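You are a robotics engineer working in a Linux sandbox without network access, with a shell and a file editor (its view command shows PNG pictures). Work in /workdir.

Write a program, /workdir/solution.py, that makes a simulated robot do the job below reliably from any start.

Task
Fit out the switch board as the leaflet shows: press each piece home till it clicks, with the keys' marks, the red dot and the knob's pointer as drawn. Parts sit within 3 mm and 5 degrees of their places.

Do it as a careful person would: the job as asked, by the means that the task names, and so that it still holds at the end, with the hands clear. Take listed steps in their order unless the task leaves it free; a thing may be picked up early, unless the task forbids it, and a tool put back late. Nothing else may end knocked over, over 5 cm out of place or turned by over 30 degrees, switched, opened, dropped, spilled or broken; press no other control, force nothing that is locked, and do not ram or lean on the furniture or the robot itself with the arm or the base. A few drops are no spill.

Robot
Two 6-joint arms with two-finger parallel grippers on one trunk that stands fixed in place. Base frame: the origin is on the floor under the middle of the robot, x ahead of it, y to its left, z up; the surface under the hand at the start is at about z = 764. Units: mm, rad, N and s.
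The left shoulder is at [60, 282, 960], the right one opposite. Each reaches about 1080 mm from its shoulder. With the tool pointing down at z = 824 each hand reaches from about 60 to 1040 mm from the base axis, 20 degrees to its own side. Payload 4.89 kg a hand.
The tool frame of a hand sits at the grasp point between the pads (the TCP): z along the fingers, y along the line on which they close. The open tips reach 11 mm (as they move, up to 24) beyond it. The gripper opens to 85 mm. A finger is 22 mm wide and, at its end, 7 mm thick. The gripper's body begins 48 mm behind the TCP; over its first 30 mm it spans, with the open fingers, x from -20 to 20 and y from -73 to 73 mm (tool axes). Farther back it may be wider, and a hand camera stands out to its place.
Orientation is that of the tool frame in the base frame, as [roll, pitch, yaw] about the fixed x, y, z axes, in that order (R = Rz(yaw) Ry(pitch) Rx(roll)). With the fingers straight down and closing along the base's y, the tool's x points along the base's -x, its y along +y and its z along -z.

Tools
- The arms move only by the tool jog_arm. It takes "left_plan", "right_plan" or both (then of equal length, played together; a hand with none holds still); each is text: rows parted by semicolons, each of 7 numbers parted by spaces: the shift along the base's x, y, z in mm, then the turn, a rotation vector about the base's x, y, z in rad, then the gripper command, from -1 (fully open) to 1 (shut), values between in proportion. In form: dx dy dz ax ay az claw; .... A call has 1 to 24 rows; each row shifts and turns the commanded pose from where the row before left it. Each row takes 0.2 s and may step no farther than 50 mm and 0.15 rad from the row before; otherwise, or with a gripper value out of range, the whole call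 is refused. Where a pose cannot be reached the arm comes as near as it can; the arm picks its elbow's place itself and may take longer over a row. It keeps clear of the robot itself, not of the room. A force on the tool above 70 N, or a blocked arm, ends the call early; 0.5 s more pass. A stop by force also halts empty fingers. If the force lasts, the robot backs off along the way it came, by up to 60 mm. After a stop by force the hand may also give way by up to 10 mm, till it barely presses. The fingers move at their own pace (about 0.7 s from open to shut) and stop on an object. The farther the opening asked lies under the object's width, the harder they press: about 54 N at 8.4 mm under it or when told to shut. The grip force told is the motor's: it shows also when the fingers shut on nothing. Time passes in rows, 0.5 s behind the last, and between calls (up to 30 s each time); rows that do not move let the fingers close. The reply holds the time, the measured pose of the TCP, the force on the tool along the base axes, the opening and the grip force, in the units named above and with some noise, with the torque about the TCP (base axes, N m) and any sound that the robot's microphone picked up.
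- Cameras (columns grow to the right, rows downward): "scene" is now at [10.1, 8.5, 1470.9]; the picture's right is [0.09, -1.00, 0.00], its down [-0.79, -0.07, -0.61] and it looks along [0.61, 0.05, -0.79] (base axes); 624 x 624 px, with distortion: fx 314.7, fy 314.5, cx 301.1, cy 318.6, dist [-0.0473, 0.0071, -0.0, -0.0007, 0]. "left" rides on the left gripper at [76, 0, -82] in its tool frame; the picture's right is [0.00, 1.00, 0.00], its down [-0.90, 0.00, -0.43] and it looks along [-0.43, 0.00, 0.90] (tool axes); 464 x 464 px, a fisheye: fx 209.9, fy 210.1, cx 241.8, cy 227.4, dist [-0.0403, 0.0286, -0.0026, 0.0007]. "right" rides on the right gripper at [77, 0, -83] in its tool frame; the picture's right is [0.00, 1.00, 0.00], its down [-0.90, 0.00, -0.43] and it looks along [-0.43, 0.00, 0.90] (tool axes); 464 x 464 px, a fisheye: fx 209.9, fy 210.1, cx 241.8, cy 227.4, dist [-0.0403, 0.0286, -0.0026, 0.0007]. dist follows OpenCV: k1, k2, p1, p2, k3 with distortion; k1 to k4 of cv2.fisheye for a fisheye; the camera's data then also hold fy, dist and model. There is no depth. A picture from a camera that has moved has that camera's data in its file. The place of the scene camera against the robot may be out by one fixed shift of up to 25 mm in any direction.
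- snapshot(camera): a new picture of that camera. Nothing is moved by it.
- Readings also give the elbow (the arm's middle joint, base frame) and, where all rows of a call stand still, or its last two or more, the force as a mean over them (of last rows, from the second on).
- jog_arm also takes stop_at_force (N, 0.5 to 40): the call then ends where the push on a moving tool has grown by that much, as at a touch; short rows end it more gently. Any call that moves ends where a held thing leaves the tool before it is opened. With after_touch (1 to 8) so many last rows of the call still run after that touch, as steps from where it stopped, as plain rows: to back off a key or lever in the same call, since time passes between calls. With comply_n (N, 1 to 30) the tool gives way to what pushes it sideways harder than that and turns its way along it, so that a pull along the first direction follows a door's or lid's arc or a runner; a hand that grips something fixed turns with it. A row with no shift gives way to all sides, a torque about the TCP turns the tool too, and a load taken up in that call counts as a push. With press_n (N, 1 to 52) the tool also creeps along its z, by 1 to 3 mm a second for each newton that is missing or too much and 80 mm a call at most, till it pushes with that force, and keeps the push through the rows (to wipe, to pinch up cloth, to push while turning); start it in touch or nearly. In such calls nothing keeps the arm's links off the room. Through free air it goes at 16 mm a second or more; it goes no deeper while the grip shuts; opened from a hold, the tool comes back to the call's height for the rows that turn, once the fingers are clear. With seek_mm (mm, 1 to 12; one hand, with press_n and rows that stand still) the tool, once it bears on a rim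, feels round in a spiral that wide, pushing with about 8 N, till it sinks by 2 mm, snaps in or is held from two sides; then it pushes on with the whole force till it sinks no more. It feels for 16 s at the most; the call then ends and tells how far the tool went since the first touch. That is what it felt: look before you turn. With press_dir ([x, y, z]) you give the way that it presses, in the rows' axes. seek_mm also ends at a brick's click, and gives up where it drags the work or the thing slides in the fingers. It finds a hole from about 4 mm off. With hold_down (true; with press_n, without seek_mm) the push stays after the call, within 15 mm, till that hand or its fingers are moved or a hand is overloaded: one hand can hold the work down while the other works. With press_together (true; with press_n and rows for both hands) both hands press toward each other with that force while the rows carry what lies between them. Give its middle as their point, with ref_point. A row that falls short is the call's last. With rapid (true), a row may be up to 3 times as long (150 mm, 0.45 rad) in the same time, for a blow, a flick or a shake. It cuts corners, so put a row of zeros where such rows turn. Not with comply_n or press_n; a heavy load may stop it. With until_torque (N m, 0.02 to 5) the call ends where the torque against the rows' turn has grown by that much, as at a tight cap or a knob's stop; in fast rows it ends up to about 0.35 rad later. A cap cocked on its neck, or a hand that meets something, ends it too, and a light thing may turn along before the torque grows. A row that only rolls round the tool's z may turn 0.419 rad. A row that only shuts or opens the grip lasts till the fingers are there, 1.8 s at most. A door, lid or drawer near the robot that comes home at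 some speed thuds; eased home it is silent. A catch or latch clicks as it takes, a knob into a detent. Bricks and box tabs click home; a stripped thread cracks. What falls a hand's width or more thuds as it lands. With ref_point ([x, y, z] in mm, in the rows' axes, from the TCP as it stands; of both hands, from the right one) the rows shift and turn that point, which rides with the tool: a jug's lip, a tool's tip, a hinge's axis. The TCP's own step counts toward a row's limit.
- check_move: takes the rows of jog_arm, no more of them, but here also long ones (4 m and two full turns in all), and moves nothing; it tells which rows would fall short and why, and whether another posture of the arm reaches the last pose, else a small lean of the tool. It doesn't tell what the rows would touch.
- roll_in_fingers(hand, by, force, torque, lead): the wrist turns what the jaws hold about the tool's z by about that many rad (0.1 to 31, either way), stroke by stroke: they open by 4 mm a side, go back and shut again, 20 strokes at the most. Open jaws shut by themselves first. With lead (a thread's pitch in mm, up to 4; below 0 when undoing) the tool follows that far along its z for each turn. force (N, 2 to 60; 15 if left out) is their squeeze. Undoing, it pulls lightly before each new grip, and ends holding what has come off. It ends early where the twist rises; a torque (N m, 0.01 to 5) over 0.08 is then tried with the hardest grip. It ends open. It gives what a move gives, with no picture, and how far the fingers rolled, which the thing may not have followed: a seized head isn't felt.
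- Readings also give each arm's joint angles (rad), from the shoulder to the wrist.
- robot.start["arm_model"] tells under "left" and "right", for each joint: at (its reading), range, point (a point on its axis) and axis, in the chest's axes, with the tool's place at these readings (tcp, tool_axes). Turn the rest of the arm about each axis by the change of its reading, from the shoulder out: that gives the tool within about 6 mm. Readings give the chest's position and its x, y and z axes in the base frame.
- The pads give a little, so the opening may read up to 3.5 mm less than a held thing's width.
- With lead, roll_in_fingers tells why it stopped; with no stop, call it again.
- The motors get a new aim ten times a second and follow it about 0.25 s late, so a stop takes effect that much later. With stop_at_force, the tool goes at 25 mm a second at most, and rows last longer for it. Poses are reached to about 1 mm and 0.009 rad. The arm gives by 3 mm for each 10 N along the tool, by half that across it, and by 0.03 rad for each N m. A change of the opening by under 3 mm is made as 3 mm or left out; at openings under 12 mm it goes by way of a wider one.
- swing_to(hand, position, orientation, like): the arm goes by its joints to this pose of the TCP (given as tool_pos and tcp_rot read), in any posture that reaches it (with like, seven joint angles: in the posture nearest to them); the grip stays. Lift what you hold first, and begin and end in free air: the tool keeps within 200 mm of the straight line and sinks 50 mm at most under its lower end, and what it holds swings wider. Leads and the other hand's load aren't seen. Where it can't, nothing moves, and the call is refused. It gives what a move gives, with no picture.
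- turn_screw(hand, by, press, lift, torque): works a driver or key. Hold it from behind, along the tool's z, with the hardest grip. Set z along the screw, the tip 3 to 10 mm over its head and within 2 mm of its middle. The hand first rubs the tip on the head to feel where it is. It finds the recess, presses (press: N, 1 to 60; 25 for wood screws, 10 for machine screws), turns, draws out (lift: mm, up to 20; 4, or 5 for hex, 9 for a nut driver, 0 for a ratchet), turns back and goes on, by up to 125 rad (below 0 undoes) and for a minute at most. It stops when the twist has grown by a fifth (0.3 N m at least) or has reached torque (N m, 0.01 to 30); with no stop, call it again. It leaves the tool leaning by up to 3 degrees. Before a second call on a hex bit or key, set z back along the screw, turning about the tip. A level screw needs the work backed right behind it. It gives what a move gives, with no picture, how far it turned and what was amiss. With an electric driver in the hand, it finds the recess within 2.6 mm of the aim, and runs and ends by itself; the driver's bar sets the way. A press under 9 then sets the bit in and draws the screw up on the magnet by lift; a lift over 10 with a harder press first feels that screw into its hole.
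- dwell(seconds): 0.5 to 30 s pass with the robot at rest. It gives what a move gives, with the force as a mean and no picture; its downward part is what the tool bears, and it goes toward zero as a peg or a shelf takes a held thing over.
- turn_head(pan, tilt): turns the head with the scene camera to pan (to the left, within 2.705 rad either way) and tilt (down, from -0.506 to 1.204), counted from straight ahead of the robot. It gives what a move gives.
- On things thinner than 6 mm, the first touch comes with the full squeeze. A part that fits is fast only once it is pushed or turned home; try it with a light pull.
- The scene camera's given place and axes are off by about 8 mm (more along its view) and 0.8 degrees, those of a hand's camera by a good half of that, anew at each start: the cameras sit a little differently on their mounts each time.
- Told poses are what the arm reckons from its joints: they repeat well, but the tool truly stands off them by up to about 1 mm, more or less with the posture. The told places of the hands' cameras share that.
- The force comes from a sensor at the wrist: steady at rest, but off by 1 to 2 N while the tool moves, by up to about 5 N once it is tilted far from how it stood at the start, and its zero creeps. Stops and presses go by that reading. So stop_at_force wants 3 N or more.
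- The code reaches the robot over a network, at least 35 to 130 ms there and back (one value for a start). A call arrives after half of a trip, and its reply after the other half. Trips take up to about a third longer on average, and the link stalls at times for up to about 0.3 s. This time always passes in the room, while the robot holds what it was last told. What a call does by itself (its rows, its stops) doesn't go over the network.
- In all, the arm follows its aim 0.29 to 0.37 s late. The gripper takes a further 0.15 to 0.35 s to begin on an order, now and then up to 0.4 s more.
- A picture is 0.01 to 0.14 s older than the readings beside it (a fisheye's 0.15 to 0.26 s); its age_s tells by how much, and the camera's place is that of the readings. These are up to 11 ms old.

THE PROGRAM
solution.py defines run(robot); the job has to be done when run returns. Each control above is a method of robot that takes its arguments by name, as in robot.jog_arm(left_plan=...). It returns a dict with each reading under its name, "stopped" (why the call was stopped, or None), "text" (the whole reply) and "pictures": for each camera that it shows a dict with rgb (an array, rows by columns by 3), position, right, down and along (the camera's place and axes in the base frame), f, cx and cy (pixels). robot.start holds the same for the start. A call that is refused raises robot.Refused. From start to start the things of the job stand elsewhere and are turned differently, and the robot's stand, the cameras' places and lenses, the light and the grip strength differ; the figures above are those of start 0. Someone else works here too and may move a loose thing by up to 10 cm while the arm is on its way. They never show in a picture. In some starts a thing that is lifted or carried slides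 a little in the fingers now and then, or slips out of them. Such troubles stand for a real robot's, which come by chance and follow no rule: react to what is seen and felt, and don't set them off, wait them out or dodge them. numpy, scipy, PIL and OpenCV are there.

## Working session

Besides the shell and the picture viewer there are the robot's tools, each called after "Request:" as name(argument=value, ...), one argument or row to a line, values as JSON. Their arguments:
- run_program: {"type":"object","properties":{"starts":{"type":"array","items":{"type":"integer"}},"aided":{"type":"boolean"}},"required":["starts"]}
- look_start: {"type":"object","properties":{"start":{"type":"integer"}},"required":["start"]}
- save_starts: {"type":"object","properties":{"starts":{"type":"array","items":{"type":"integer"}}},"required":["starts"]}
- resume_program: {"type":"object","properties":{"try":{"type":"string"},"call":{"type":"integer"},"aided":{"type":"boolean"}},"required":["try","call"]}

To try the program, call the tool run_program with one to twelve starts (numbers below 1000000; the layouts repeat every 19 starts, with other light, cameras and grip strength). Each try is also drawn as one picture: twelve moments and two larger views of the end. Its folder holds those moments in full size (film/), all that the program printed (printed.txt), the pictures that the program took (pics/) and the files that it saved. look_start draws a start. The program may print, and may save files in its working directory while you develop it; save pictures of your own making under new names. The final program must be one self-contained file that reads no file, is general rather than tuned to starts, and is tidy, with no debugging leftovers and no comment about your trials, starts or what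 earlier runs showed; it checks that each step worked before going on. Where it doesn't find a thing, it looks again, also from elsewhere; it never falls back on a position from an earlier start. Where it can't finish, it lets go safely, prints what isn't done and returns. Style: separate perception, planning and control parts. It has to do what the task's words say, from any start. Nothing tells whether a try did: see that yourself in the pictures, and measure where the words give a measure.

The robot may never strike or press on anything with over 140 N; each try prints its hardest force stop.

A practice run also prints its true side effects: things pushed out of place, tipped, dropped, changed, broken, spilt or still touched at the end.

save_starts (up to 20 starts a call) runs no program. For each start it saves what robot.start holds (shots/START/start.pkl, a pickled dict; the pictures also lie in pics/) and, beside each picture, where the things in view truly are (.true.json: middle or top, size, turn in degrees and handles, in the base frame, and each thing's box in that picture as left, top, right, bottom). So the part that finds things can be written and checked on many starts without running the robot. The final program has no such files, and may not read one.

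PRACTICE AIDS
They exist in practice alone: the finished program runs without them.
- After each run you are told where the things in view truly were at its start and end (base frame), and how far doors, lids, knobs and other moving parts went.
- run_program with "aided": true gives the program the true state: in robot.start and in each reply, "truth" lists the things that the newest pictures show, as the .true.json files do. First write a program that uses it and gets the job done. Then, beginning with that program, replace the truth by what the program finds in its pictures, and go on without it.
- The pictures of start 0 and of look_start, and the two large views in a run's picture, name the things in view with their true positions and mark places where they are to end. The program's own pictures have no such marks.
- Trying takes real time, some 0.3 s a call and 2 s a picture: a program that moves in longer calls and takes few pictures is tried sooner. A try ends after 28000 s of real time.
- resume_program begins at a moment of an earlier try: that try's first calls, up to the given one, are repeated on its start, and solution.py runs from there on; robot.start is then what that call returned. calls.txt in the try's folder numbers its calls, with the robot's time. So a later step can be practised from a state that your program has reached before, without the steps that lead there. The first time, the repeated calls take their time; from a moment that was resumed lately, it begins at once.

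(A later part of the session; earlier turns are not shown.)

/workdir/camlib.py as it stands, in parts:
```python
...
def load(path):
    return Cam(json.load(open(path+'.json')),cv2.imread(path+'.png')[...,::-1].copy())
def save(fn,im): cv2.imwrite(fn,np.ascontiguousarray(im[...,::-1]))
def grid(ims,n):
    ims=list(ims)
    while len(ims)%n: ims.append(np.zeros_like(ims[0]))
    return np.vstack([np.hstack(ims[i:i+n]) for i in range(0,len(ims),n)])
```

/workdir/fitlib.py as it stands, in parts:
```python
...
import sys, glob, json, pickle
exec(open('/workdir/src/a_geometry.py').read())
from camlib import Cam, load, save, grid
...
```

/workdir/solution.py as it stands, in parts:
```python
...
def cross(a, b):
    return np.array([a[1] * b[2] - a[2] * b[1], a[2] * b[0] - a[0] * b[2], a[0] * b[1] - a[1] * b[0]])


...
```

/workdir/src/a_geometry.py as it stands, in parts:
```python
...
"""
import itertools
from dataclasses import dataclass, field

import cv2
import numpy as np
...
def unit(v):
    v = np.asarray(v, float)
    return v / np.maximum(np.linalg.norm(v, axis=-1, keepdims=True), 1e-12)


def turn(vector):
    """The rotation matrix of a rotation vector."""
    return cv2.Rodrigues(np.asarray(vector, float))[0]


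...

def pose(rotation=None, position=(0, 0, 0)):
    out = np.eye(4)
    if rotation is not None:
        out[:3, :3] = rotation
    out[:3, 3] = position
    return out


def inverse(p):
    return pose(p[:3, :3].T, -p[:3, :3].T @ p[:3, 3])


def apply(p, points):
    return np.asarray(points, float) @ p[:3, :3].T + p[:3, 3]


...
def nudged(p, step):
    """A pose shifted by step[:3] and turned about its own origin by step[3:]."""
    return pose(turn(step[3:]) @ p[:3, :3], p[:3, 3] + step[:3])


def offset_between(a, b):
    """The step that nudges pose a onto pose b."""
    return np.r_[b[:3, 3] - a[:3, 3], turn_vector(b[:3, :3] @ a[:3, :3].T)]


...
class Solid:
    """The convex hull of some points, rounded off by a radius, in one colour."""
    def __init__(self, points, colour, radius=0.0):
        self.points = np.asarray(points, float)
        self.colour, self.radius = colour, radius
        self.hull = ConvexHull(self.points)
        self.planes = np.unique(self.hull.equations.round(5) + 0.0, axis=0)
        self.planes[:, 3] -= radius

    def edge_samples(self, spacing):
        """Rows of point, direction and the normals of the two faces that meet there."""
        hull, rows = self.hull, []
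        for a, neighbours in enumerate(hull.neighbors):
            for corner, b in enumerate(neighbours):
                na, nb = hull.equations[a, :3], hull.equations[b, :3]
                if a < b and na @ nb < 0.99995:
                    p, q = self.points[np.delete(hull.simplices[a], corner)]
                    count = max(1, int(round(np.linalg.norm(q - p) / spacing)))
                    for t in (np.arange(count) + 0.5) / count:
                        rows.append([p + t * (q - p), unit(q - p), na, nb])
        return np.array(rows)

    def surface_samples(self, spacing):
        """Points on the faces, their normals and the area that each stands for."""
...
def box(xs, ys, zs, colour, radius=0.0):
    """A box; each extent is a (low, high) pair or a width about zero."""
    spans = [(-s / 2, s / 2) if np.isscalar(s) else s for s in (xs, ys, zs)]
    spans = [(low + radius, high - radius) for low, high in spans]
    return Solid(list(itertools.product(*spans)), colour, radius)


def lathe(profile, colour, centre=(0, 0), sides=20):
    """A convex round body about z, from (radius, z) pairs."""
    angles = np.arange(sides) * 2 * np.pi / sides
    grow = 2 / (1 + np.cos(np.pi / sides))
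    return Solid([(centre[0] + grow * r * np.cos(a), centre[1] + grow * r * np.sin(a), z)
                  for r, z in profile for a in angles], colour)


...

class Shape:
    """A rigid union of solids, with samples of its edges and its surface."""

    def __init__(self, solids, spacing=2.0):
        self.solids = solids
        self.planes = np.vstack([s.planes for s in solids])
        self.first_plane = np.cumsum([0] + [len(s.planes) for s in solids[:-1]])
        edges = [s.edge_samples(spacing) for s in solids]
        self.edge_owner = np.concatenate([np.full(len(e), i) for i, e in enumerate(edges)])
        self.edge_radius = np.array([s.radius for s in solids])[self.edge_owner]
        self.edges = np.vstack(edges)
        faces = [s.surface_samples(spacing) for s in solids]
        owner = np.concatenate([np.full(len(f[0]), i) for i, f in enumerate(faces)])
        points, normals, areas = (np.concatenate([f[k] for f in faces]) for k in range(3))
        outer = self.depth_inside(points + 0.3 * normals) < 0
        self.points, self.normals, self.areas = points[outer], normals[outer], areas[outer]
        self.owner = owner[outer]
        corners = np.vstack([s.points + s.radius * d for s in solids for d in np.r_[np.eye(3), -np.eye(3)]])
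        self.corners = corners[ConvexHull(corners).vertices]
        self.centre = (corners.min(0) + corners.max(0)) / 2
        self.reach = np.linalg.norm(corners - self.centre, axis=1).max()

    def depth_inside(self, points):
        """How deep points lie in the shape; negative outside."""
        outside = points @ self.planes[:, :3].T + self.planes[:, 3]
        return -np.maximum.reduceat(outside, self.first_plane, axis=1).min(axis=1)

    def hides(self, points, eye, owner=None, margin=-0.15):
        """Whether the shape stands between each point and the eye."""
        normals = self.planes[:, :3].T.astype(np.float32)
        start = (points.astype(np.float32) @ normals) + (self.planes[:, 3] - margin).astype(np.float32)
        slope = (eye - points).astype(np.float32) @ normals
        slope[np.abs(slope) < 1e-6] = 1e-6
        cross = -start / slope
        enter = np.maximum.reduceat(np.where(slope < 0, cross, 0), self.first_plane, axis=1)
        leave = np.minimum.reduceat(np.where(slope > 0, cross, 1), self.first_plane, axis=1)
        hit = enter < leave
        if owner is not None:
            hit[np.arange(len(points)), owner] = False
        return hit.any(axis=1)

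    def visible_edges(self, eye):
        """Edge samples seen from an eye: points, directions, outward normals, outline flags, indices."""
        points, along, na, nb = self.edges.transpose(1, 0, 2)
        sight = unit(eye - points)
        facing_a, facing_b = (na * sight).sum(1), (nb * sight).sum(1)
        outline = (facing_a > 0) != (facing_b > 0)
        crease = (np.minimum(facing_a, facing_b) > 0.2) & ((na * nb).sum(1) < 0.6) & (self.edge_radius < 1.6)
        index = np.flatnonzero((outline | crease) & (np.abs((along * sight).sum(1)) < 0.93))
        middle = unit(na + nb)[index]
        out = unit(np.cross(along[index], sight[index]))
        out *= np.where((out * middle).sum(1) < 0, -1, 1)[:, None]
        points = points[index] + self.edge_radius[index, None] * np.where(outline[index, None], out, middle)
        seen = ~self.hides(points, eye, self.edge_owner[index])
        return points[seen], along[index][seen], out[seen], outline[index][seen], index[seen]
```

```bash
cd /workdir
python3 - <<'E'
s=open('src/a_geometry.py').read()
s=s.replace("import itertools\nfrom dataclasses import dataclass, field\n","import itertools\nfrom dataclasses import dataclass, field\nfrom functools import cached_property, lru_cache\n")
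s=s.replace("""                    count = max(1, int(round(np.linalg.norm(q - p) / spacing)))
                    for t in (np.arange(count) + 0.5) / count:
                        rows.append([p + t * (q - p), unit(q - p), na, nb])
""","""                    length = np.linalg.norm(q - p)
                    count = max(1, int(round(length / spacing))) if length > 0.5 else 0
                    rows += [[p + (k + 0.5) / count * (q - p), (q - p) / length, na, nb] for k in range(count)]
""")
i=s.index("class Shape:")
s=s[:i]+'''class Shape:
    """A rigid union of solids, with samples of its edges and its surface."""

    def __init__(self, solids, spacing=2.0):
        self.solids, self.spacing = solids, spacing
        self.planes = np.vstack([s.planes for s in solids]).astype(np.float32)
        self.first_plane = np.cumsum([0] + [len(s.planes) for s in solids[:-1]])
        self.colours = np.array([s.colour for s in solids])
        corners = np.vstack([s.points + s.radius * d for s in solids for d in np.r_[np.eye(3), -np.eye(3)]])
        self.corners = corners[ConvexHull(corners).vertices]
        self.centre = (corners.min(0) + corners.max(0)) / 2
        self.reach = np.linalg.norm(corners - self.centre, axis=1).max()

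    @cached_property
    def edges(self):
        """Edge samples, the solid that each belongs to and its rounding."""
        edges = [s.edge_samples(self.spacing) for s in self.solids]
        owner = np.concatenate([np.full(len(e), i) for i, e in enumerate(edges)])
        return np.vstack(edges), owner, np.array([s.radius for s in self.solids])[owner]

    @cached_property
    def surface(self):
        """Points on the outer surface, their normals, areas and solids."""
        faces = [s.surface_samples(self.spacing) for s in self.solids]
        owner = np.concatenate([np.full(len(f[0]), i) for i, f in enumerate(faces)])
        points, normals, areas = (np.concatenate([f[k] for f in faces]) for k in range(3))
        outer = self.depth_inside(points + 0.03 * normals) < 0
        return points[outer], normals[outer], areas[outer], owner[outer]

    def depth_inside(self, points):
        """How deep points lie in the shape; negative outside."""
        outside = points @ self.planes[:, :3].T + self.planes[:, 3]
        return -np.maximum.reduceat(outside, self.first_plane, axis=1).min(axis=1)

    def crossings(self, points, eye, margin):
        """Where the line from each point (0) to the eye (1) enters and leaves each solid."""
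        normals = self.planes[:, :3].T
        start = points.astype(np.float32) @ normals + (self.planes[:, 3] - np.float32(margin))
        slope = (eye - points).astype(np.float32) @ normals
        slope[np.abs(slope) < 1e-6] = 1e-6
        at = -start / slope
        return (np.maximum.reduceat(np.where(slope < 0, at, -9), self.first_plane, axis=1),
                np.minimum.reduceat(np.where(slope > 0, at, 1), self.first_plane, axis=1))

    def hides(self, points, eye, owner=None, margin=-0.15):
        """Whether the shape stands between each point and the eye."""
        enter, leave = self.crossings(points, eye, margin)
        hit = np.maximum(enter, 0) < leave
        if owner is not None:
            hit[np.arange(len(points)), owner] = False
        return hit.any(axis=1)

    def colour_along(self, points, eye):
        """The colour that the eye sees toward each point, or -1 where it looks past the shape."""
        enter, leave = self.crossings(points, eye, 0.0)
        nearness = np.where(enter < leave, leave, -np.inf)
        return np.where(np.isfinite(nearness.max(1)), self.colours[nearness.argmax(1)], -1)

    def visible_edges(self, eye):
        """Edge samples seen from an eye: points, outward normals across the line of sight, outline flags."""
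        samples, owner, radius = self.edges
        points, along, na, nb = samples.transpose(1, 0, 2)
        sight = unit(eye - points)
        facing_a, facing_b = (na * sight).sum(1), (nb * sight).sum(1)
        outline = (facing_a > 0) != (facing_b > 0)
        crease = (np.minimum(facing_a, facing_b) > 0.25) & ((na * nb).sum(1) < 0.5) & (radius < 1.6)
        index = np.flatnonzero((outline | crease) & (np.abs((along * sight).sum(1)) < 0.93))
        middle = unit(na + nb)[index]
        out = unit(np.cross(along[index], sight[index]))
        out *= np.where((out * middle).sum(1) < 0, -1, 1)[:, None]
        points = points[index] + radius[index, None] * np.where(outline[index, None], out, middle)
        seen = ~self.hides(points, eye, owner[index])
        return points[seen], along[index][seen], out[seen], outline[index][seen]

    def visible_surface(self, eye):
        """Surface samples seen from an eye: points, colours and the area that each shows."""
        points, normals, areas, owner = self.surface
        facing = (normals * unit(eye - points)).sum(1)
        index = np.flatnonzero(facing > 0.05)
        index = index[~self.hides(points[index], eye, owner[index])]
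        return points[index], self.colours[owner[index]], (areas * facing)[index]
'''
open('src/a_geometry.py','w').write(s)
E
cat > src/b_shapes.py <<'E'


# =============================================================================
# The things of the job
# =============================================================================

(WHITE, DARK, BLUE, CREAM, RED, CHROME, GREY, BRASS, GREEN, MINT,
 WOOD, WALNUT, CLOTH, PLATE, PIT) = range(15)

# The board's frame lies in the middle of its cover plate: x toward the keys'
# row, y to the left.  Heights of the surfaces around it, in that frame:
TABLE_LEVEL, WOOD_LEVEL, TRAY_LEVEL = -48.0, -40.0, -34.0
TABLE_HEIGHT = 764.0


def wedge(section, width, colour):
    """A prism along y with a given (x, z) section."""
    return Solid([(x, y, z) for x, z in section for y in (-width / 2, width / 2)], colour)


def disc(radius, level, colour, centre):
    return lathe([(radius, level), (radius, level + 0.05)], colour, centre, 12)


def rocker_switch(colour, mark):
    return [box(38, 19, (-16, 0), DARK, 0.8), box(44, 24, (0, 11), colour, 0.8),
            wedge([(-17, 11), (-17, 12.2), (0, 13.2), (0, 11)], 17, colour),
            wedge([(17, 11), (16.6, 17.8), (0, 13.2), (0, 11)], 17, colour), mark]


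@dataclass
class Pinch:
    """A way to take a part: between two faces, or across a round body."""
    axis: int          # the part's axis along which the jaws close
    width: float
    middle: float      # the height of the middle of what the pads meet
    size: tuple        # of what the pads meet: across, and along the part's z


@dataclass(eq=False)
class Kind:
    """A sort of part.  Its frame sits on its seating face, turned as the leaflet shows it."""
    name: str
    shape: Shape
    symmetry: int      # how many turns about z look alike; 0 for a round part
    depth: float       # how far it reaches into its seat
    pinches: list
    top: float         # the height at which it is pressed


KEY = Kind("piano switch", Shape(rocker_switch(WHITE, box((-14.2, -9.2), 11, (12.7, 12.75), RED))), 1, 16,
           [Pinch(0, 44, 5.5, (24, 11)), Pinch(1, 24, 5.5, (44, 11))], 15)
BELL = Kind("bell push", Shape(rocker_switch(BLUE, disc(5, 13, WHITE, (-9, 0)))), 1, 16, KEY.pinches, 15)
FUSE = Kind("china fuse", Shape([box(36, 16, (-16, 0), CREAM, 0.8), box(44, 22, (0, 5), CREAM, 0.8),
                                 box(33, 13, (3, 21), CREAM, 2.5),
                                 box((18, 18.2), 8, (-13, -4), BRASS), box((-18.2, -18), 8, (-13, -4), BRASS)]),
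            2, 16, [Pinch(0, 44, 2.5, (22, 5)), Pinch(1, 22, 2.5, (44, 5))], 21)
PILOT = Kind("pilot lamp", Shape([lathe([(7.8, -16), (9, -13), (9, 0)], DARK), lathe([(12.5, 0), (12.5, 3)], CHROME),
                                  lathe([(10.7, 3), (10.7, 11), (9.1, 16), (5.1, 19.2), (1, 20)], RED)]),
             0, 16, [Pinch(1, 25, 1.5, (6, 3))], 20)
REGULATOR = Kind("fan regulator", Shape([box(40, 40, (-16, 0), DARK, 0.5), box(46, 46, (0, 12), GREY, 0.5),
                                         box(5, 8, (12, 22), BRASS), disc(2.3, 12, RED, (17.8, 0))]),
                 1, 16, [Pinch(0, 46, 6, (46, 12)), Pinch(1, 46, 6, (46, 12))], 12)
SOCKET = Kind("two-pin socket", Shape([box(36, 40, (-16, 0), DARK, 0.5), box(46, 46, (0, 17), WHITE, 0.5),
                                       disc(2.8, 17, DARK, (0, 9.5)), disc(2.8, 17, DARK, (0, -9.5))]),
              2, 16, [Pinch(0, 46, 8.5, (46, 17)), Pinch(1, 46, 8.5, (46, 17))], 17)
KNOB = Kind("fan knob", Shape([lathe([(13, 0), (12, 17.6)], DARK), box((1.1, 11.9), 3.2, (17.9, 17.95), WHITE)]),
            1, 10, [Pinch(1, 26, 9, (6, 17))], 18)
NIGHT = Kind("night lamp", Shape([box(24, 34, (0, 18), GREEN, 2),
                                  lathe([(7, 18), (11.3, 23), (13.3, 30), (11.3, 37.5), (6.5, 43)], MINT)]
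                                 + [lathe([(1, -16), (2.4, -12), (2.4, 0)], BRASS, (0, y), 10) for y in (-9.5, 9.5)]),
             2, 16, [Pinch(1, 34, 9, (24, 18))], 43)
KINDS = (KEY, BELL, PILOT, FUSE, SOCKET, REGULATOR, KNOB, NIGHT)


@dataclass(eq=False)
class Seat:
    """A place on the board, with the length and width of its opening."""
    kind: Kind
    position: tuple
    opening: tuple = None
    carrier: Kind = None


# In the order of the leaflet's steps.
SEATS = [Seat(KEY, (36, y, 0), (38.7, 19.7)) for y in (80, 40, 0, -40)] + [
    Seat(BELL, (36, -80, 0), (38.7, 19.7)),
    Seat(PILOT, (-36, 48, 0), (18.6, 18.6)), Seat(FUSE, (-36, 88, 0), (36.7, 16.7)),
    Seat(SOCKET, (-36, -76, 0), (36.7, 40.7)), Seat(REGULATOR, (-36, -6, 0), (40.7, 40.7)),
    Seat(KNOB, (-36, -6, 12), carrier=REGULATOR), Seat(NIGHT, (-36, -76, 17), carrier=SOCKET)]


def opening_of(seat):
    (x, y, _), (length, width) = seat.position, seat.opening
    if seat.kind.symmetry == 0:
        return lathe([(length / 2, 0), (length / 2, 0.05)], PIT, (x, y))
    return box((x - length / 2, x + length / 2), (y - width / 2, y + width / 2), (0, 0.05), PIT)


COVER = Shape([box(146, 226, (-0.05, 0), PLATE)] + [opening_of(s) for s in SEATS if s.opening], 4.0)

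# What the parts stand on and between, from the lowest to the highest.
FURNITURE = [box(330, 700, (TABLE_LEVEL, WOOD_LEVEL), WOOD),
             box((-127, 110), (160, 320), (WOOD_LEVEL, TRAY_LEVEL), WALNUT),
             box((-54, 16), (-320, -170), (WOOD_LEVEL, TRAY_LEVEL), WALNUT),
             box((60, 100), (-275, -215), (WOOD_LEVEL, -24), WALNUT),
             *[box(sorted((58 * i, 90 * i)), sorted((88 * j, 131 * j)), (WOOD_LEVEL, -28), WALNUT)
               for i in (-1, 1) for j in (-1, 1)],
             box(156, 236, (WOOD_LEVEL, -0.1), WALNUT)]

CAMERA_IN_TOOL = np.array([76.0, 0.0, -82.0])


def finger_reach(gap):
    """How far the finger tips stand beyond the tool's point at an opening."""
    return np.sqrt(57.5 ** 2 - (gap / 2 - 5.6) ** 2) - 33.3


@lru_cache(maxsize=None)
def hand_shape(gap):
    """The gripper in its tool frame, at an opening in whole mm."""
    half, tip = gap / 2, finger_reach(gap)
    elbow = -87 + 14 * (1 - gap / 85)
    sections = [(11, [(half, tip), (half + 7, tip), (half + 12, tip - 8), (half + 14, tip - 38), (half, tip - 38)]),
                (14, [(half + 1, tip - 38), (half + 15, tip - 36), (half + 31, tip - 46), (half + 31, tip - 56),
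                      (half + 2, tip - 50)]),
                (19.5, [(7, -76), (17, -83), (half + 14, tip - 47), (half + 8, tip - 38), (half + 1, tip - 43)]),
                (14, [(half + 19, tip - 51), (half + 32, tip - 51), (69, elbow - 5), (38, elbow - 5)])]
    solids = [Solid([(x, side * y, z) for y, z in section for x in (-width, width)], DARK)
              for width, section in sections for side in (-1, 1)]
    palm = Solid([(i * x, j * y, z) for x, y, z in ((20, 28, -48), (22, 40, -72), (32, 40, -97))
                  for i in (-1, 1) for j in (-1, 1)], DARK)
    return Shape(solids + [palm], 4.0)
E
cat > src/c_perception.py <<'E'


# =============================================================================
# Perception
# =============================================================================

class View:
    """A picture with its camera, and the hand that stands in it."""

    def __init__(self, picture, mount=None, tool=None, gap=85.0):
        axes = np.c_[picture["right"], picture["down"], picture["along"]]
        self.told = pose(Rotation.from_matrix(axes).as_matrix(), picture["position"])
        self.pose = self.told if mount is None else self.told @ mount
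        self.focal = np.array([picture["f"], picture.get("fy", picture["f"])])
        self.middle = np.array([picture["cx"], picture["cy"]])
        self.distortion = np.r_[picture.get("dist", []), np.zeros(5)]
        self.fisheye = picture.get("model") == "fisheye"
        self.image = np.asarray(picture["rgb"], np.float32) / 255
        self.tool, self.hand = tool, hand_shape(int(round(np.clip(gap, 0, 85))))
        self.evidence = None

    @property
    def eye(self):
        return self.pose[:3, 3]

    def project(self, points, camera=None):
        camera = self.pose if camera is None else camera
        local = (points - camera[:3, 3]) @ camera[:3, :3]
        flat, depth, k = local[..., :2], local[..., 2:], self.distortion
        if self.fisheye:
            radius = np.sqrt(flat[..., :1] ** 2 + flat[..., 1:] ** 2) + 1e-9
            angle = np.minimum(np.arctan2(radius, depth), 1.5)
            a2 = angle * angle
            flat = flat * (angle * (1 + a2 * (k[0] + a2 * (k[1] + a2 * (k[2] + a2 * k[3])))) / radius)
        else:
            flat = np.clip(flat / np.maximum(depth, 1e-3), -2, 2)
            r2 = (flat * flat).sum(-1, keepdims=True)
            skew = k[[3, 2]]
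            flat = flat * (1 + r2 * (k[0] + r2 * (k[1] + r2 * k[4])) + 2 * (flat @ skew)[..., None]) + r2 * skew
        return flat * self.focal + self.middle

    @cached_property
    def field(self):
        """The pixels that the lens covers."""
        rows, columns = self.image.shape[:2]
        inside = np.zeros((rows, columns), np.uint8)
        inside[4:-4, 4:-4] = 1
        if self.fisheye:
            v, u = np.mgrid[:rows, :columns]
            lit = ndimage.binary_fill_holes(cv2.blur(self.image.max(2), (5, 5)) > 0.05)
            near = np.hypot(u - self.middle[0], v - self.middle[1]) < 0.44 * columns
            inside &= cv2.erode((lit | near).astype(np.uint8), np.ones((11, 11), np.uint8))
        return inside

    @cached_property
    def clear(self):
        """The pixels that look past the hand."""
        clear = self.field.copy()
        if self.tool is not None:
            covered = np.zeros_like(clear)
            for solid in self.hand.solids:
                self.paint(covered, solid, self.tool, 1)
            covered[int(self.middle[1] + 0.62 * self.focal[1]):] = 1
            clear[cv2.dilate(covered, np.ones((9, 9), np.uint8)) > 0] = 0
        return clear

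    def paint(self, canvas, solid, where, value):
        """Fill in the outline of a solid."""
        if solid.rim is None:
            corners = solid.points[solid.hull.vertices]
            t = np.linspace(0, 1, 9)[:, None, None, None]
            solid.rim = (corners[:, None] * t + corners[None] * (1 - t)).reshape(-1, 3)
        outline = cv2.convexHull(np.int32(self.project(apply(where, solid.rim)) * 8))
        cv2.fillConvexPoly(canvas, outline, value, shift=3)

    def sample(self, image, pixels, mode=cv2.INTER_LINEAR):
        pixels = np.asarray(pixels, np.float32)
        count = pixels.size // 2
        padded = np.zeros((-(-max(count, 1) // 1024) * 1024, 2), np.float32)
        padded[:count] = pixels.reshape(-1, 2)
        values = cv2.remap(image, padded.reshape(-1, 1024, 2), None, mode)
        return values.reshape(-1, *image.shape[2:])[:count].reshape(pixels.shape[:-1] + image.shape[2:])

    def shows(self, points, others=(), held=False):
        """Which points are in plain sight; others are (shape, pose) pairs that may hide them."""
        seen = self.sample(self.field if held else self.clear, self.project(points), cv2.INTER_NEAREST) > 0
        if len(points) == 0:
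            return seen
        if held:
            others = [*others, (self.hand, self.tool)]
        middle = points.mean(0)
        spread, sight = np.linalg.norm(points - middle, axis=1).max(), unit(self.eye - middle)
        for shape, where in others:
            aside = apply(where, shape.centre) - middle
            if np.linalg.norm(aside - sight * max(aside @ sight, 0)) < spread + shape.reach:
                local = inverse(where)
                seen &= ~shape.hides(apply(local, points), apply(local, self.eye), margin=0.7)
        return seen


# ----- edges -----------------------------------------------------------------

@dataclass
class Marks:
    """Points of a shape, each with the line in a picture on which it was found."""
    points: np.ndarray
    pixels: np.ndarray
    normals: np.ndarray
    weights: np.ndarray


def expected_edges(view, shape, where, others, held):
    """Visible edge samples: points, their outward directions, outline flags, pixels and pixel normals."""
    points, along, out, outline = shape.visible_edges(apply(inverse(where), view.eye))
    seen = view.shows(apply(where, points), others, held)
    points, along, out, outline = points[seen], along[seen], out[seen], outline[seen]
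    pixels, ahead, beside = view.project(apply(where, [points, points + 0.5 * along, points + 0.5 * out]))
    normals = unit((ahead - pixels)[:, ::-1] * (-1, 1))
    normals *= np.where(((beside - pixels) * normals).sum(1) < 0, -1, 1)[:, None]
    return points, out, outline, pixels, normals


def sharp_marks(view, shape, where, radius, others=(), held=False):
    """Find each edge as a peak of the picture's gradient within a radius of pixels."""
    points, _, outline, pixels, normals = expected_edges(view, shape, where, others, held)
    steps = np.arange(-np.ceil(2 * radius) - 2, np.ceil(2 * radius) + 2.5) / 2
    along = np.array([-0.8, 0, 0.8])[:, None, None, None] * (normals[:, None, ::-1] * (-1, 1))
    profile = view.sample(view.image, pixels[:, None] + steps[:, None] * normals[:, None] + along,
                          cv2.INTER_CUBIC).mean(0)
    slope = np.linalg.norm(profile[:, 2:] - profile[:, :-2], axis=2)
    peak = (slope[:, 1:-1] >= slope[:, :-2]) & (slope[:, 1:-1] >= slope[:, 2:])
    merit = peak * np.sqrt(slope[:, 1:-1]) * np.exp(-(steps[2:-2] / radius) ** 2)
    best, rows = merit.argmax(1), np.arange(len(points))
    before, top, after = (slope[rows, best + k] for k in range(3))
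    offset = steps[best + 2] + 0.25 * (before - after) / np.minimum(before - 2 * top + after, -1e-9)
    found = merit.max(1) > 0
    weights = found * np.clip((top - 0.025) / 0.08, 0, 1) * np.where(outline, 1.0, 0.5)
    return Marks(points, pixels + np.where(found, offset, 0)[:, None] * normals, normals, weights)


def colour_marks(view, shape, where, radius, others=(), held=False):
    """Find each edge between two colours as the place where one gives way to the other."""
    points, out, _, pixels, normals = expected_edges(view, shape, where, others, held)
    eye = apply(inverse(where), view.eye)
    inner, outer = (shape.colour_along(points + 0.7 * side * out, eye) for side in (-1, 1))
    use = (inner != outer) & (inner >= 0) & (inner != CHROME)
    points, pixels, normals, inner, outer = points[use], pixels[use], normals[use], inner[use], outer[use]
    steps = np.arange(-np.ceil(radius) - 1.5, np.ceil(radius) + 2)
    spots = np.rint(pixels[:, None] + steps[:, None] * normals[:, None]).astype(int)
    u, v = np.clip(spots, 0, np.array(view.image.shape[1::-1]) - 1).transpose(2, 0, 1)
    behind = np.where(outer[:, None] < 0, 0, view.evidence[outer[:, None], v, u])
    gain = np.cumsum(np.clip(view.evidence[inner[:, None], v, u] - behind, -1.5, 1.5), axis=1)
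    places = steps[:-1] + 0.5
    merit = gain[:, :-1] - 1.5 * (places / radius) ** 2
    chance = np.exp(merit - merit.max(1, keepdims=True))
    chance /= chance.sum(1, keepdims=True)
    offset = chance @ places
    top = gain[np.arange(len(points)), merit.argmax(1)]
    stepped = np.clip(np.minimum(top - np.minimum(gain.min(1), 0), top - gain[:, -1] + 1) / 2.5, 0.15, 1)
    weights = stepped / (1 + 0.5 * (chance @ places ** 2 - offset ** 2))
    return Marks(points, pixels + offset[:, None] * normals, normals, weights)


def linearise(view, marks, where):
    """How far marks lie from their lines, and how that changes as the pose is nudged."""
    points = apply(where, marks.points)
    pixels = view.project(points + np.r_[[(0, 0, 0)], 0.1 * np.eye(3)][:, None])
    gaps = ((pixels - marks.pixels) * marks.normals).sum(2)
    slope = (gaps[1:] - gaps[0]).T / 0.1
    return gaps[0], np.c_[slope, np.cross(points - where[:3, 3], slope)]


def stiffness(shift, rotation, axes=np.eye(3)):
    """The information matrix of a pose that is known to within given spreads along given axes."""
    frame = np.kron(np.eye(2), axes)
    return frame @ np.diag(1 / np.r_[np.ones(3) * shift, np.ones(3) * rotation] ** 2) @ frame.T


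COARSE = ((colour_marks, 9), (colour_marks, 7), (colour_marks, 5), (colour_marks, 4), (colour_marks, 3))
FINE = ((sharp_marks, 2.2), (sharp_marks, 1.6), (sharp_marks, 1.2))
WIDE = ((sharp_marks, 7), (sharp_marks, 4.5), (sharp_marks, 3)) + FINE


def fit_pose(shape, start, views, stages, others=(), prior=None, held=False):
    """Move a shape till its edges lie on those in the views; a prior is a pose and its stiffness."""
    where, damping = start, stiffness(6.0, 0.3)
    for finder, radius in stages:
        marks = [finder(view, shape, where, radius, others, held) for view in views]
        lines = [linearise(view, m, where) for view, m in zip(views, marks)]
        gaps, slopes = (np.concatenate([line[k] for line in lines]) for k in range(2))
        weights = np.concatenate([m.weights for m in marks]) / max(1.0, radius / 2.5) ** 2
        hold, pull = damping, np.zeros(6)
        if prior is not None:
            hold, pull = hold + prior[1], prior[1] @ offset_between(where, prior[0])
        step = np.zeros(6)
        for width in (0.9, 0.6, 0.45, 0.35, 0.35):
            trust = weights / (1 + ((gaps + slopes @ step) / (width * radius)) ** 2) ** 2
            step = np.linalg.solve(slopes.T @ (trust[:, None] * slopes) + hold, pull - slopes.T @ (trust * gaps))
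        where = nudged(where, step)
    return where


def edge_support(shape, where, views, others=(), held=False):
    """The share of a shape's visible edges that the views bear out, and how many there are."""
    found, count = 0.0, 0
    for view in views:
        marks = sharp_marks(view, shape, where, 1.5, others, held)
        gaps = linearise(view, marks, where)[0]
        found += (np.minimum(2 * marks.weights, 1) * np.exp(-(gaps / 0.8) ** 2)).sum()
        count += len(gaps)
    return found / max(count, 1), count


# ----- the board -------------------------------------------------------------

def level_grid(frame, xs, ys, level):
    """Points of a level plane, in rows along x and columns along y."""
    x, y = np.meshgrid(xs, ys, indexing="ij")
    return apply(frame, np.dstack([x, y, np.full(x.shape, level)]))


def spot_board(view, middle, reach, yaws):
    """The pose at which the cover plate's pattern best matches a view, and how well it does."""
    cell = 2.0
    flat = level_grid(np.eye(4), np.arange(-78, 79, cell), np.arange(-118, 119, cell), 0.02)
    pattern = COVER.colour_along(flat.reshape(-1, 3), 1e5 * Z) == PLATE
    pattern = cv2.blur(pattern.reshape(flat.shape[:2]).astype(np.float32), (2, 2), anchor=(0, 0))
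    xs, ys = np.arange(-reach - 78, reach + 79, cell), np.arange(-reach - 118, reach + 119, cell)
    best = (None, -1.0)
    for yaw in yaws:
        frame = pose(turn(yaw * Z), middle)
        seen = view.sample(view.image[..., 1], view.project(level_grid(frame, xs, ys, 0)))
        match = cv2.matchTemplate(seen, pattern, cv2.TM_CCOEFF_NORMED)
        i, j = np.unravel_index(match.argmax(), match.shape)
        if match[i, j] > best[1]:
            best = (frame @ pose(None, (i * cell - reach, j * cell - reach, 0)), float(match[i, j]))
    return best


def yaw_of(p):
    return float(np.arctan2(p[1, 0], p[0, 0]))


def calibrate(views, board):
    """From views of the bare plate: the camera's offset on its mount, the board's pose, the misfit in pixels."""
    sightings = []
    for view in views:
        where, match = spot_board(view, board[:3, 3], 40, yaw_of(board) + np.radians([-2, 0, 2]))
        where = fit_pose(COVER, where, [view], WIDE)
        support, count = edge_support(COVER, where, [view])
        if support > 0.5 and count > 120:
            sightings.append((view, sharp_marks(view, COVER, where, 1.2)))
    if len(sightings) < 3:
        return None

    def unpack(x):
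        return nudged(np.eye(4), x[:6]), nudged(board, np.r_[x[6:9], 0, 0, x[9]])

    def gaps(x):
        mount, where = unpack(x)
        return np.concatenate([((view.project(apply(where, m.points), view.told @ mount) - m.pixels)
                                * m.normals).sum(1)[m.weights > 0.4] for view, m in sightings])

    def misfit(x):
        return np.r_[gaps(x), x[:3] / 3, x[3:6] / 0.008, 2 * x[8]]

    x = least_squares(misfit, np.zeros(10), x_scale="jac").x
    x = least_squares(misfit, x, x_scale="jac", loss="soft_l1", f_scale=0.5).x
    return (*unpack(x), float(np.median(np.abs(gaps(x)))))
E
sed -i 's/        self.planes\[:, 3\] -= radius/        self.planes[:, 3] -= radius\n        self.rim = None/' src/a_geometry.py
cat > dev.py <<'E'
import glob, json, pickle, time, sys
for f in sorted(glob.glob('/workdir/src/[a-e]*.py')): exec(compile(open(f).read(),f,'exec'))
np.set_printoptions(suppress=True,precision=2,linewidth=200,legacy='1.25')
from camlib import save, grid
RUNS=[19,21,22,23,26,27,30,32,35,36]
def crop(view,p,size=75,n=200,draw=()):
    p=np.array(p,float); z=unit(p-view.eye); x=unit(view.pose[:3,0]-z*(z@view.pose[:3,0])); y=np.cross(z,x)
    t=(np.arange(n)+.5)*size/n-size/2
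    im=(np.clip(view.sample(view.image,view.project(p+t[None,:,None]*x+t[:,None,None]*y),cv2.INTER_CUBIC),0,1)*255).astype(np.uint8).copy()
    for shape,T in draw:
        P=apply(T,shape.visible_edges(apply(inverse(T),view.eye))[0]); d=P-view.eye; Q=view.eye+d*(np.linalg.norm(p-view.eye)/(d@z))[:,None]-p
        for q in Q: cv2.circle(im,(int(((q@x+size/2)*n/size-.5)*16),int(((q@y+size/2)*n/size-.5)*16)),10,(255,0,255),-1,cv2.LINE_AA,4)
    return im
E
cat > t_calib.py <<'E'
from dev import *
out={}
for s in RUNS:
    log=pickle.load(open(f'runs/007_start{s}/log.pkl','rb')); t=time.time()
    B=[t['centre'] for t in log['start']['truth'] if t['name']=='switch board'][0]
    b,m=spot_board(View(log['start']['pictures']['scene']),(700,0,812),300,np.radians(np.arange(-20,21,2)))
    line=f'{s} spot {b[:2,3]-B[:2]} {np.degrees(yaw_of(b)):.0f} {m:.2f}'; out[s]={}
    for side in('left','right'):
        V=[View(v['pic'],None,v['tool'],v['gap']) for v in log['views'] if v['side']==side and v['kind']=='calib']
        mo,bo,e=calibrate(V,b); out[s][side]=mo; out[s]['b'+side]=bo
        line+=f' | {len(V)} {mo[:3,3]} {bo[:3,3]-B-[0,0,20]} {np.degrees(yaw_of(bo)):.2f} e{e:.2f}'
    print(line,round(time.time()-t,1))
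pickle.dump(out,open('calib.pkl','wb'))
V=[View(v['pic'],out[s][v['side']],v['tool'],v['gap']) for v in log['views']]
save('pics/a.png',grid([(v.image*255*np.where(v.clear[...,None],1,[1,.3,1])+np.where(v.clear[...,None],0,[40,0,40])).clip(0,255).astype(np.uint8) for v in V[:4]+V[-4:]],4))
E
python3 t_calib.py
```

```text
19 spot [ 4.41 -2.33] 2 0.90 | 5 [-2.97  3.41 -3.88] [ 0.06 -0.86 -0.46] -0.15 e0.14 | 5 [-0.14  1.56  3.73] [ 0.87 -0.36 -0.16] -0.07 e0.24 1.1
21 spot [-3. -2.] 0 0.91 | 5 [-1.12  2.78  1.36] [0.3  0.09 0.65] 0.11 e0.15 | 5 [0.41 0.45 5.96] [0.52 0.51 0.08] 0.19 e0.25 1.2
22 spot [  9. -16.] 0 0.86 | 5 [-1.65  4.46 -0.5 ] [ 0.04  0.6  -0.19] -0.05 e0.14 | 5 [-2.94  0.18  2.38] [ 0.34  0.17 -0.91] 0.08 e0.14 1.6
23 spot [ 7. -2.] 0 0.95 | 5 [2.86 3.52 4.61] [ 0.28 -0.05  0.49] 0.09 e0.18 | 5 [ 1.39  0.78 -6.61] [ 0.21 -0.08  0.14] 0.21 e0.14 1.4
26 spot [13. 16.] 0 0.90 | 5 [-1.38  0.29 10.82] [-0.25 -0.65  0.17] 0.35 e0.18 | 5 [-4.26 -1.35 -1.55] [-0.17 -0.85  0.14] 0.00 e0.13 1.6
27 spot [ 8.73 14.15] -2 0.92 | 5 [-1.61  1.29  2.92] [ 0.03 -0.58  0.24] 0.04 e0.14 | 5 [-5.52 -0.52  1.62] [-0.22 -0.1  -0.03] 0.30 e0.16 1.4
30 spot [13.  6.] 0 0.90 | 5 [  2.76   2.84 -12.34] [-0.27 -0.07  0.16] 0.48 e0.14 | 5 [ -2.61   4.8  -11.71] [-0.28 -0.12  0.04] 0.27 e0.15 1.2
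32 spot [  3. -10.] 0 0.90 | 5 [-3.84  2.9  -1.42] [-0.22  0.32 -0.75] -0.02 e0.16 | 5 [-2.47  1.08  1.82] [ 0.14 -0.11 -0.04] -0.31 e0.16 1.3
35 spot [44.12 25.05] -2 0.70 | 5 [-3.    2.01 -6.51] [-0.02 -0.02  0.2 ] 0.10 e0.13 | 4 [4.93 4.65 7.79] [ 0.35 -0.22  0.32] -0.02 e0.27 1.1
36 spot [17. 22.] 0 0.79 | 5 [-5.61  1.66  7.23] [ 0.43 -0.87  0.3 ] 0.18 e0.15 | 5 [ 2.55  3.52 -7.81] [-0.69 -1.51  0.05] -0.29 e0.17 1.2
```

View /workdir/pics/a.png

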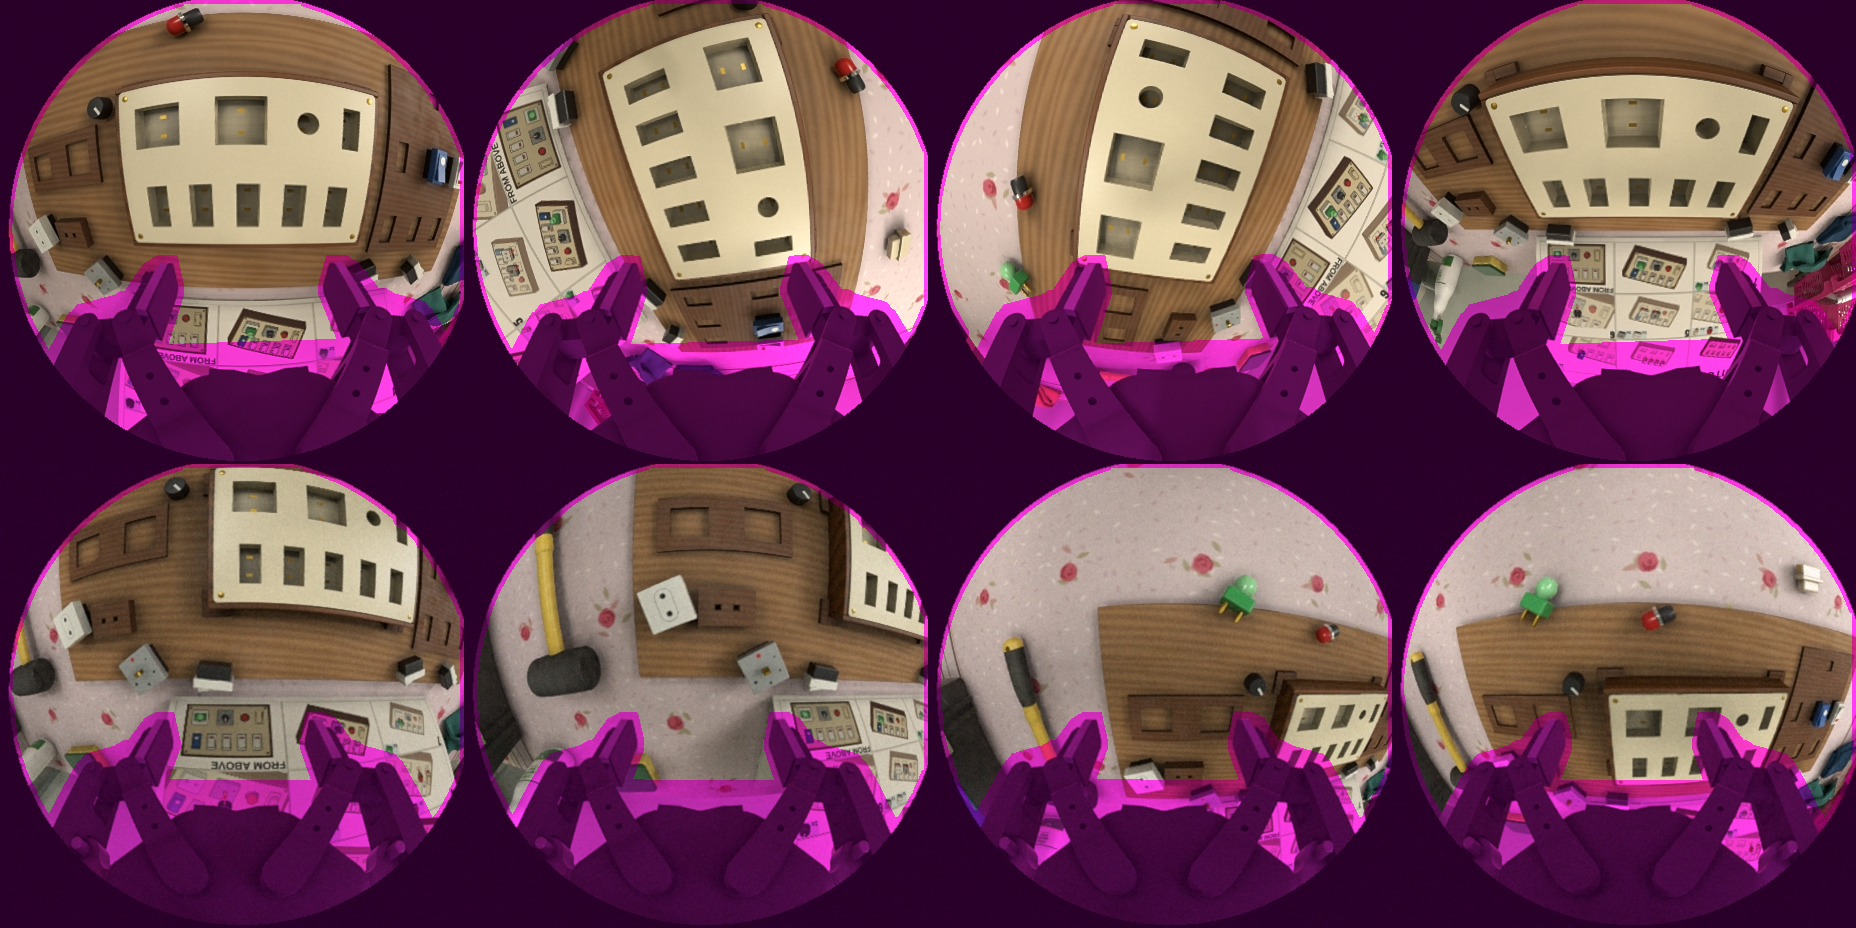

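```bash
cd /workdir; cat > t_label.py <<'E'
from dev import *
cal=pickle.load(open('calib.pkl','rb')); KN={k.name:k for k in KINDS}
def ground(view,board):
    v,u=np.mgrid[:464,:464]; lab=np.full((464,464),CLOTH,np.uint8)
    for s in FURNITURE+COVER.solids: view.paint(lab,s,board,int(s.colour))
    return lab
data=[]; poses={}
for s in RUNS:
    log=pickle.load(open(f'runs/007_start{s}/log.pkl','rb')); board=cal[s]['bleft']
    V=[View(v['pic'],cal[s][v['side']],v['tool'],v['gap']) for v in log['views']]
    T={}
    for v in log['views']:
        for t in v['truth']:
            if t['name'] in KN: T[(t['name'],round(t['centre'][0]/15),round(t['centre'][1]/15))]=t
    found=[]; line=[]
    for t in T.values():
        k=KN[t['name']]; c=np.array(t['centre'])
        W=sorted([v for v in V if v.shows(c+20*np.r_[np.eye(3),-np.eye(3)],[(Shape(FURNITURE[-1:]),board)]).sum()>=5],key=lambda v:np.linalg.norm(v.eye-c))[:4]
        best=None
        for q in range(4):
            for R0 in ([np.eye(3)] if t['tilt']<45 else [turn(X*np.radians(t['tilt'])*sg) for sg in(1,-1)] if k is not NIGHT else [turn(Y*np.radians(t['tilt']))]):
                R=turn(Z*np.radians(t['yaw']+90*q))@R0; P=pose(R,c-R@k.shape.centre)
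                P=fit_pose(k.shape,P,W,WIDE[2:]); sup=edge_support(k.shape,P,W)[0]
                if best is None or sup>best[0]: best=(sup,P)
        found.append((k,best[1],best[0])); line.append(f'{k.name[:5]}{best[0]:.2f}')
    print(s,' '.join(line)); poses[s]=[(k.name,P,sup) for k,P,sup in found]
    for vi,v in enumerate(V):
        lab=ground(v,board); lab[v.clear==0]=99
        far=np.ones((464,464),np.uint8); v.paint(far,box((-330,190),(-380,380),(-48,-47),0),board,0); lab[far>0]=99
        for k,P,sup in found:
            m=np.zeros((464,464),np.uint8)
            for so in k.shape.solids: v.paint(m,so,P,1)
            lab[cv2.dilate(m,np.ones((3,3)))>0]=99
        ref=np.median(v.image[(lab==WOOD)],axis=0)
        for c in (WOOD,WALNUT,CLOTH,PLATE,PIT):
            px=v.image[cv2.erode((lab==c).astype(np.uint8),np.ones((3,3)))>0]
            if len(px)>50: data.append((s,vi,c,ref,px[np.random.choice(len(px),150)],np.median(px,axis=0)))
        for k,P,sup in found:
            if sup<0.55 or np.linalg.norm(v.eye-P[:3,3])>330: continue
            eye=apply(inverse(P),v.eye); pts,col,a=k.shape.visible_surface(eye)
            e1=unit(np.cross(eye,X)); e2=unit(np.cross(eye,e1)); ok=v.shows(apply(P,pts),[(kk.shape,PP) for kk,PP,_ in found if PP is not P]+[(Shape(FURNITURE),board)])
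            for d in (e1,-e1,e2,-e2): ok&=k.shape.colour_along(pts+1.1*d,eye)==col
            px=v.sample(v.image,v.project(apply(P,pts)))
            for c in set(col[ok]):
                m=ok&(col==c); data.append((s,vi,c,ref,px[m][np.random.choice(m.sum(),min(60,m.sum()),p=a[m]/a[m].sum())],None))
pickle.dump((data,poses),open('colours.pkl','wb'))
E
time python3 t_label.py
cat > t_plot.py <<'E'
from dev import *
data,_=pickle.load(open('colours.pkl','rb')); N='WHITE DARK BLUE CREAM RED CHROME GREY BRASS GREEN MINT WOOD WALNUT CLOTH PLATE PIT'.split()
refs=np.array([d[3] for d in data]); W=np.median(refs,0); print('wood',W,refs.min(0),refs.max(0))
for c in (WALNUT,CLOTH,PLATE):
    r=np.array([np.log(d[5]/d[3]) for d in data if d[2]==c]); print(N[c],np.exp(r.mean(0))*W,'sd lum',r[:,1].std().round(3),'sd chroma',(r[:,0]-r[:,1]).std().round(3),(r[:,2]-r[:,1]).std().round(3))
ims=[]
for c in range(15):
    D=[d[4]*W/d[3] for d in data if d[2]==c]
    im=np.zeros((300,600,3),np.uint8)+30
    if D:
        px=np.vstack(D); l=np.log(px+.04); f=np.c_[l[:,0]-l[:,1],l[:,2]-l[:,1],l.mean(1)]
        print(N[c],len(px),np.median(px,0),np.percentile(f,[3,50,97],axis=0).T.tolist().__repr__()[:0],*[np.percentile(f[:,k],[3,50,97]) for k in range(3)])
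        for a in f[np.random.choice(len(f),4000)]:
            for off,k in ((150,0),(450,1)):
                x=int(off+np.clip(a[k],-1.2,1.2)*120); y=int(np.clip(40-a[2]*85,0,299)); im[y,x]=np.minimum(im[y,x].astype(int)+70,255)
    im[:,150]=im[:,450]=(0,90,0); im[:,0]=255; im[0]=255; cv2.putText(im,N[c],(5,20),0,.6,(255,255,0),1); ims.append(im)
save('pics/a.png',grid(ims,3))
E
python3 t_plot.py
```

```text
19 piano0.64 piano0.62 piano0.58 piano0.31 bell 0.59 china0.66 pilot0.68 fan r0.64 two-p0.68 fan k0.64 night0.62
21 piano0.58 piano0.61 piano0.63 piano0.58 bell 0.52 china0.44 pilot0.48 fan r0.63 two-p0.63 fan k0.70 night0.46
22 piano0.72 piano0.71 piano0.61 piano0.70 bell 0.58 china0.54 pilot0.73 fan r0.63 two-p0.87 fan k0.83 night0.77
23 piano0.70 piano0.73 piano0.66 piano0.64 bell 0.61 china0.61 pilot0.65 fan r0.68 two-p0.72 fan k0.76 night0.59
26 piano0.54 piano0.63 piano0.60 piano0.59 bell 0.50 china0.36 pilot0.58 fan r0.61 two-p0.70 fan k0.76 night0.63
27 piano0.63 piano0.63 piano0.65 piano0.68 bell 0.60 china0.67 pilot0.68 fan r0.55 two-p0.63 fan k0.72 night0.66
30 piano0.63 piano0.66 piano0.63 piano0.49 bell 0.56 china0.66 pilot0.60 fan r0.62 two-p0.76 fan k0.71 night0.63
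32 piano0.64 piano0.63 piano0.66 piano0.63 bell 0.68 china0.70 pilot0.78 fan r0.59 two-p0.86 fan k0.61 night0.64
35 piano0.63 piano0.65 piano0.67 piano0.68 bell 0.59 china0.58 pilot0.61 fan r0.73 two-p0.80 fan k0.78 night0.59
36 piano0.68 piano0.62 piano0.59 piano0.64 bell 0.65 china0.62 pilot0.62 fan r0.63 two-p0.76 fan k0.64 night0.54
wood [0.43 0.33 0.23] [0.31 0.24 0.16] [0.6  0.47 0.32]
WALNUT [0.33 0.24 0.18] sd lum 0.098 sd chroma 0.024 0.038
CLOTH [0.67 0.62 0.61] sd lum 0.102 sd chroma 0.009 0.015
PLATE [0.72 0.7  0.59] sd lum 0.092 sd chroma 0.009 0.021
WHITE 15496 [0.68 0.69 0.65]  [-0.03 -0.    0.08] [-0.13 -0.05 -0.01] [-1.36 -0.33 -0.09]
DARK 23946 [0.13 0.12 0.11]  [-0.04  0.06  0.3 ] [-0.35 -0.06  0.03] [-2.93 -1.86 -1.13]
BLUE 3069 [0.17 0.27 0.41]  [-0.55 -0.32 -0.08] [0.17 0.37 0.49] [-2.19 -1.18 -0.53]
CREAM 3675 [0.68 0.66 0.55]  [0.01 0.04 0.16] [-0.31 -0.16 -0.09] [-1.46 -0.4  -0.21]
RED 3320 [0.48 0.13 0.11]  [0.34 1.09 1.36] [-0.39 -0.11 -0.02] [-2.17 -1.44 -0.67]
CHROME 564 [0.34 0.3  0.27]  [-0.02  0.12  0.34] [-0.48 -0.1   0.  ] [-2.15 -1.08 -0.32]
GREY 3581 [0.46 0.47 0.46]  [-0.06 -0.03  0.07] [-0.12 -0.03  0.01] [-1.57 -0.68 -0.47]
BRASS 1577 [0.34 0.28 0.13]  [0.05 0.17 0.35] [-1.05 -0.63 -0.23] [-1.85 -1.28 -0.6 ]
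GREEN 2501 [0.18 0.39 0.22]  [-0.85 -0.68 -0.13] [-0.69 -0.54 -0.4 ] [-2.07 -1.23 -0.89]
MINT 2273 [0.38 0.57 0.4 ]  [-0.43 -0.38 -0.23] [-0.41 -0.35 -0.26] [-1.36 -0.73 -0.42]
WOOD 26850 [0.43 0.33 0.23]  [0.19 0.23 0.27] [-0.39 -0.32 -0.24] [-1.37 -1.01 -0.78]
WALNUT 26850 [0.32 0.24 0.18]  [0.19 0.26 0.42] [-0.52 -0.25 -0.15] [-2.17 -1.27 -0.94]
CLOTH 26850 [0.67 0.62 0.61]  [0.04 0.07 0.1 ] [-0.05 -0.01  0.02] [-0.74 -0.39 -0.19]
PLATE 26850 [0.71 0.69 0.59]  [0.01 0.03 0.06] [-0.19 -0.15 -0.09] [-0.58 -0.35 -0.14]
PIT 26850 [0.3  0.28 0.22]  [0.01 0.05 0.11] [-0.35 -0.2  -0.13] [-1.76 -1.2  -0.62]
real	0m26.015s
user	0m37.090s
sys	0m0.298s
```

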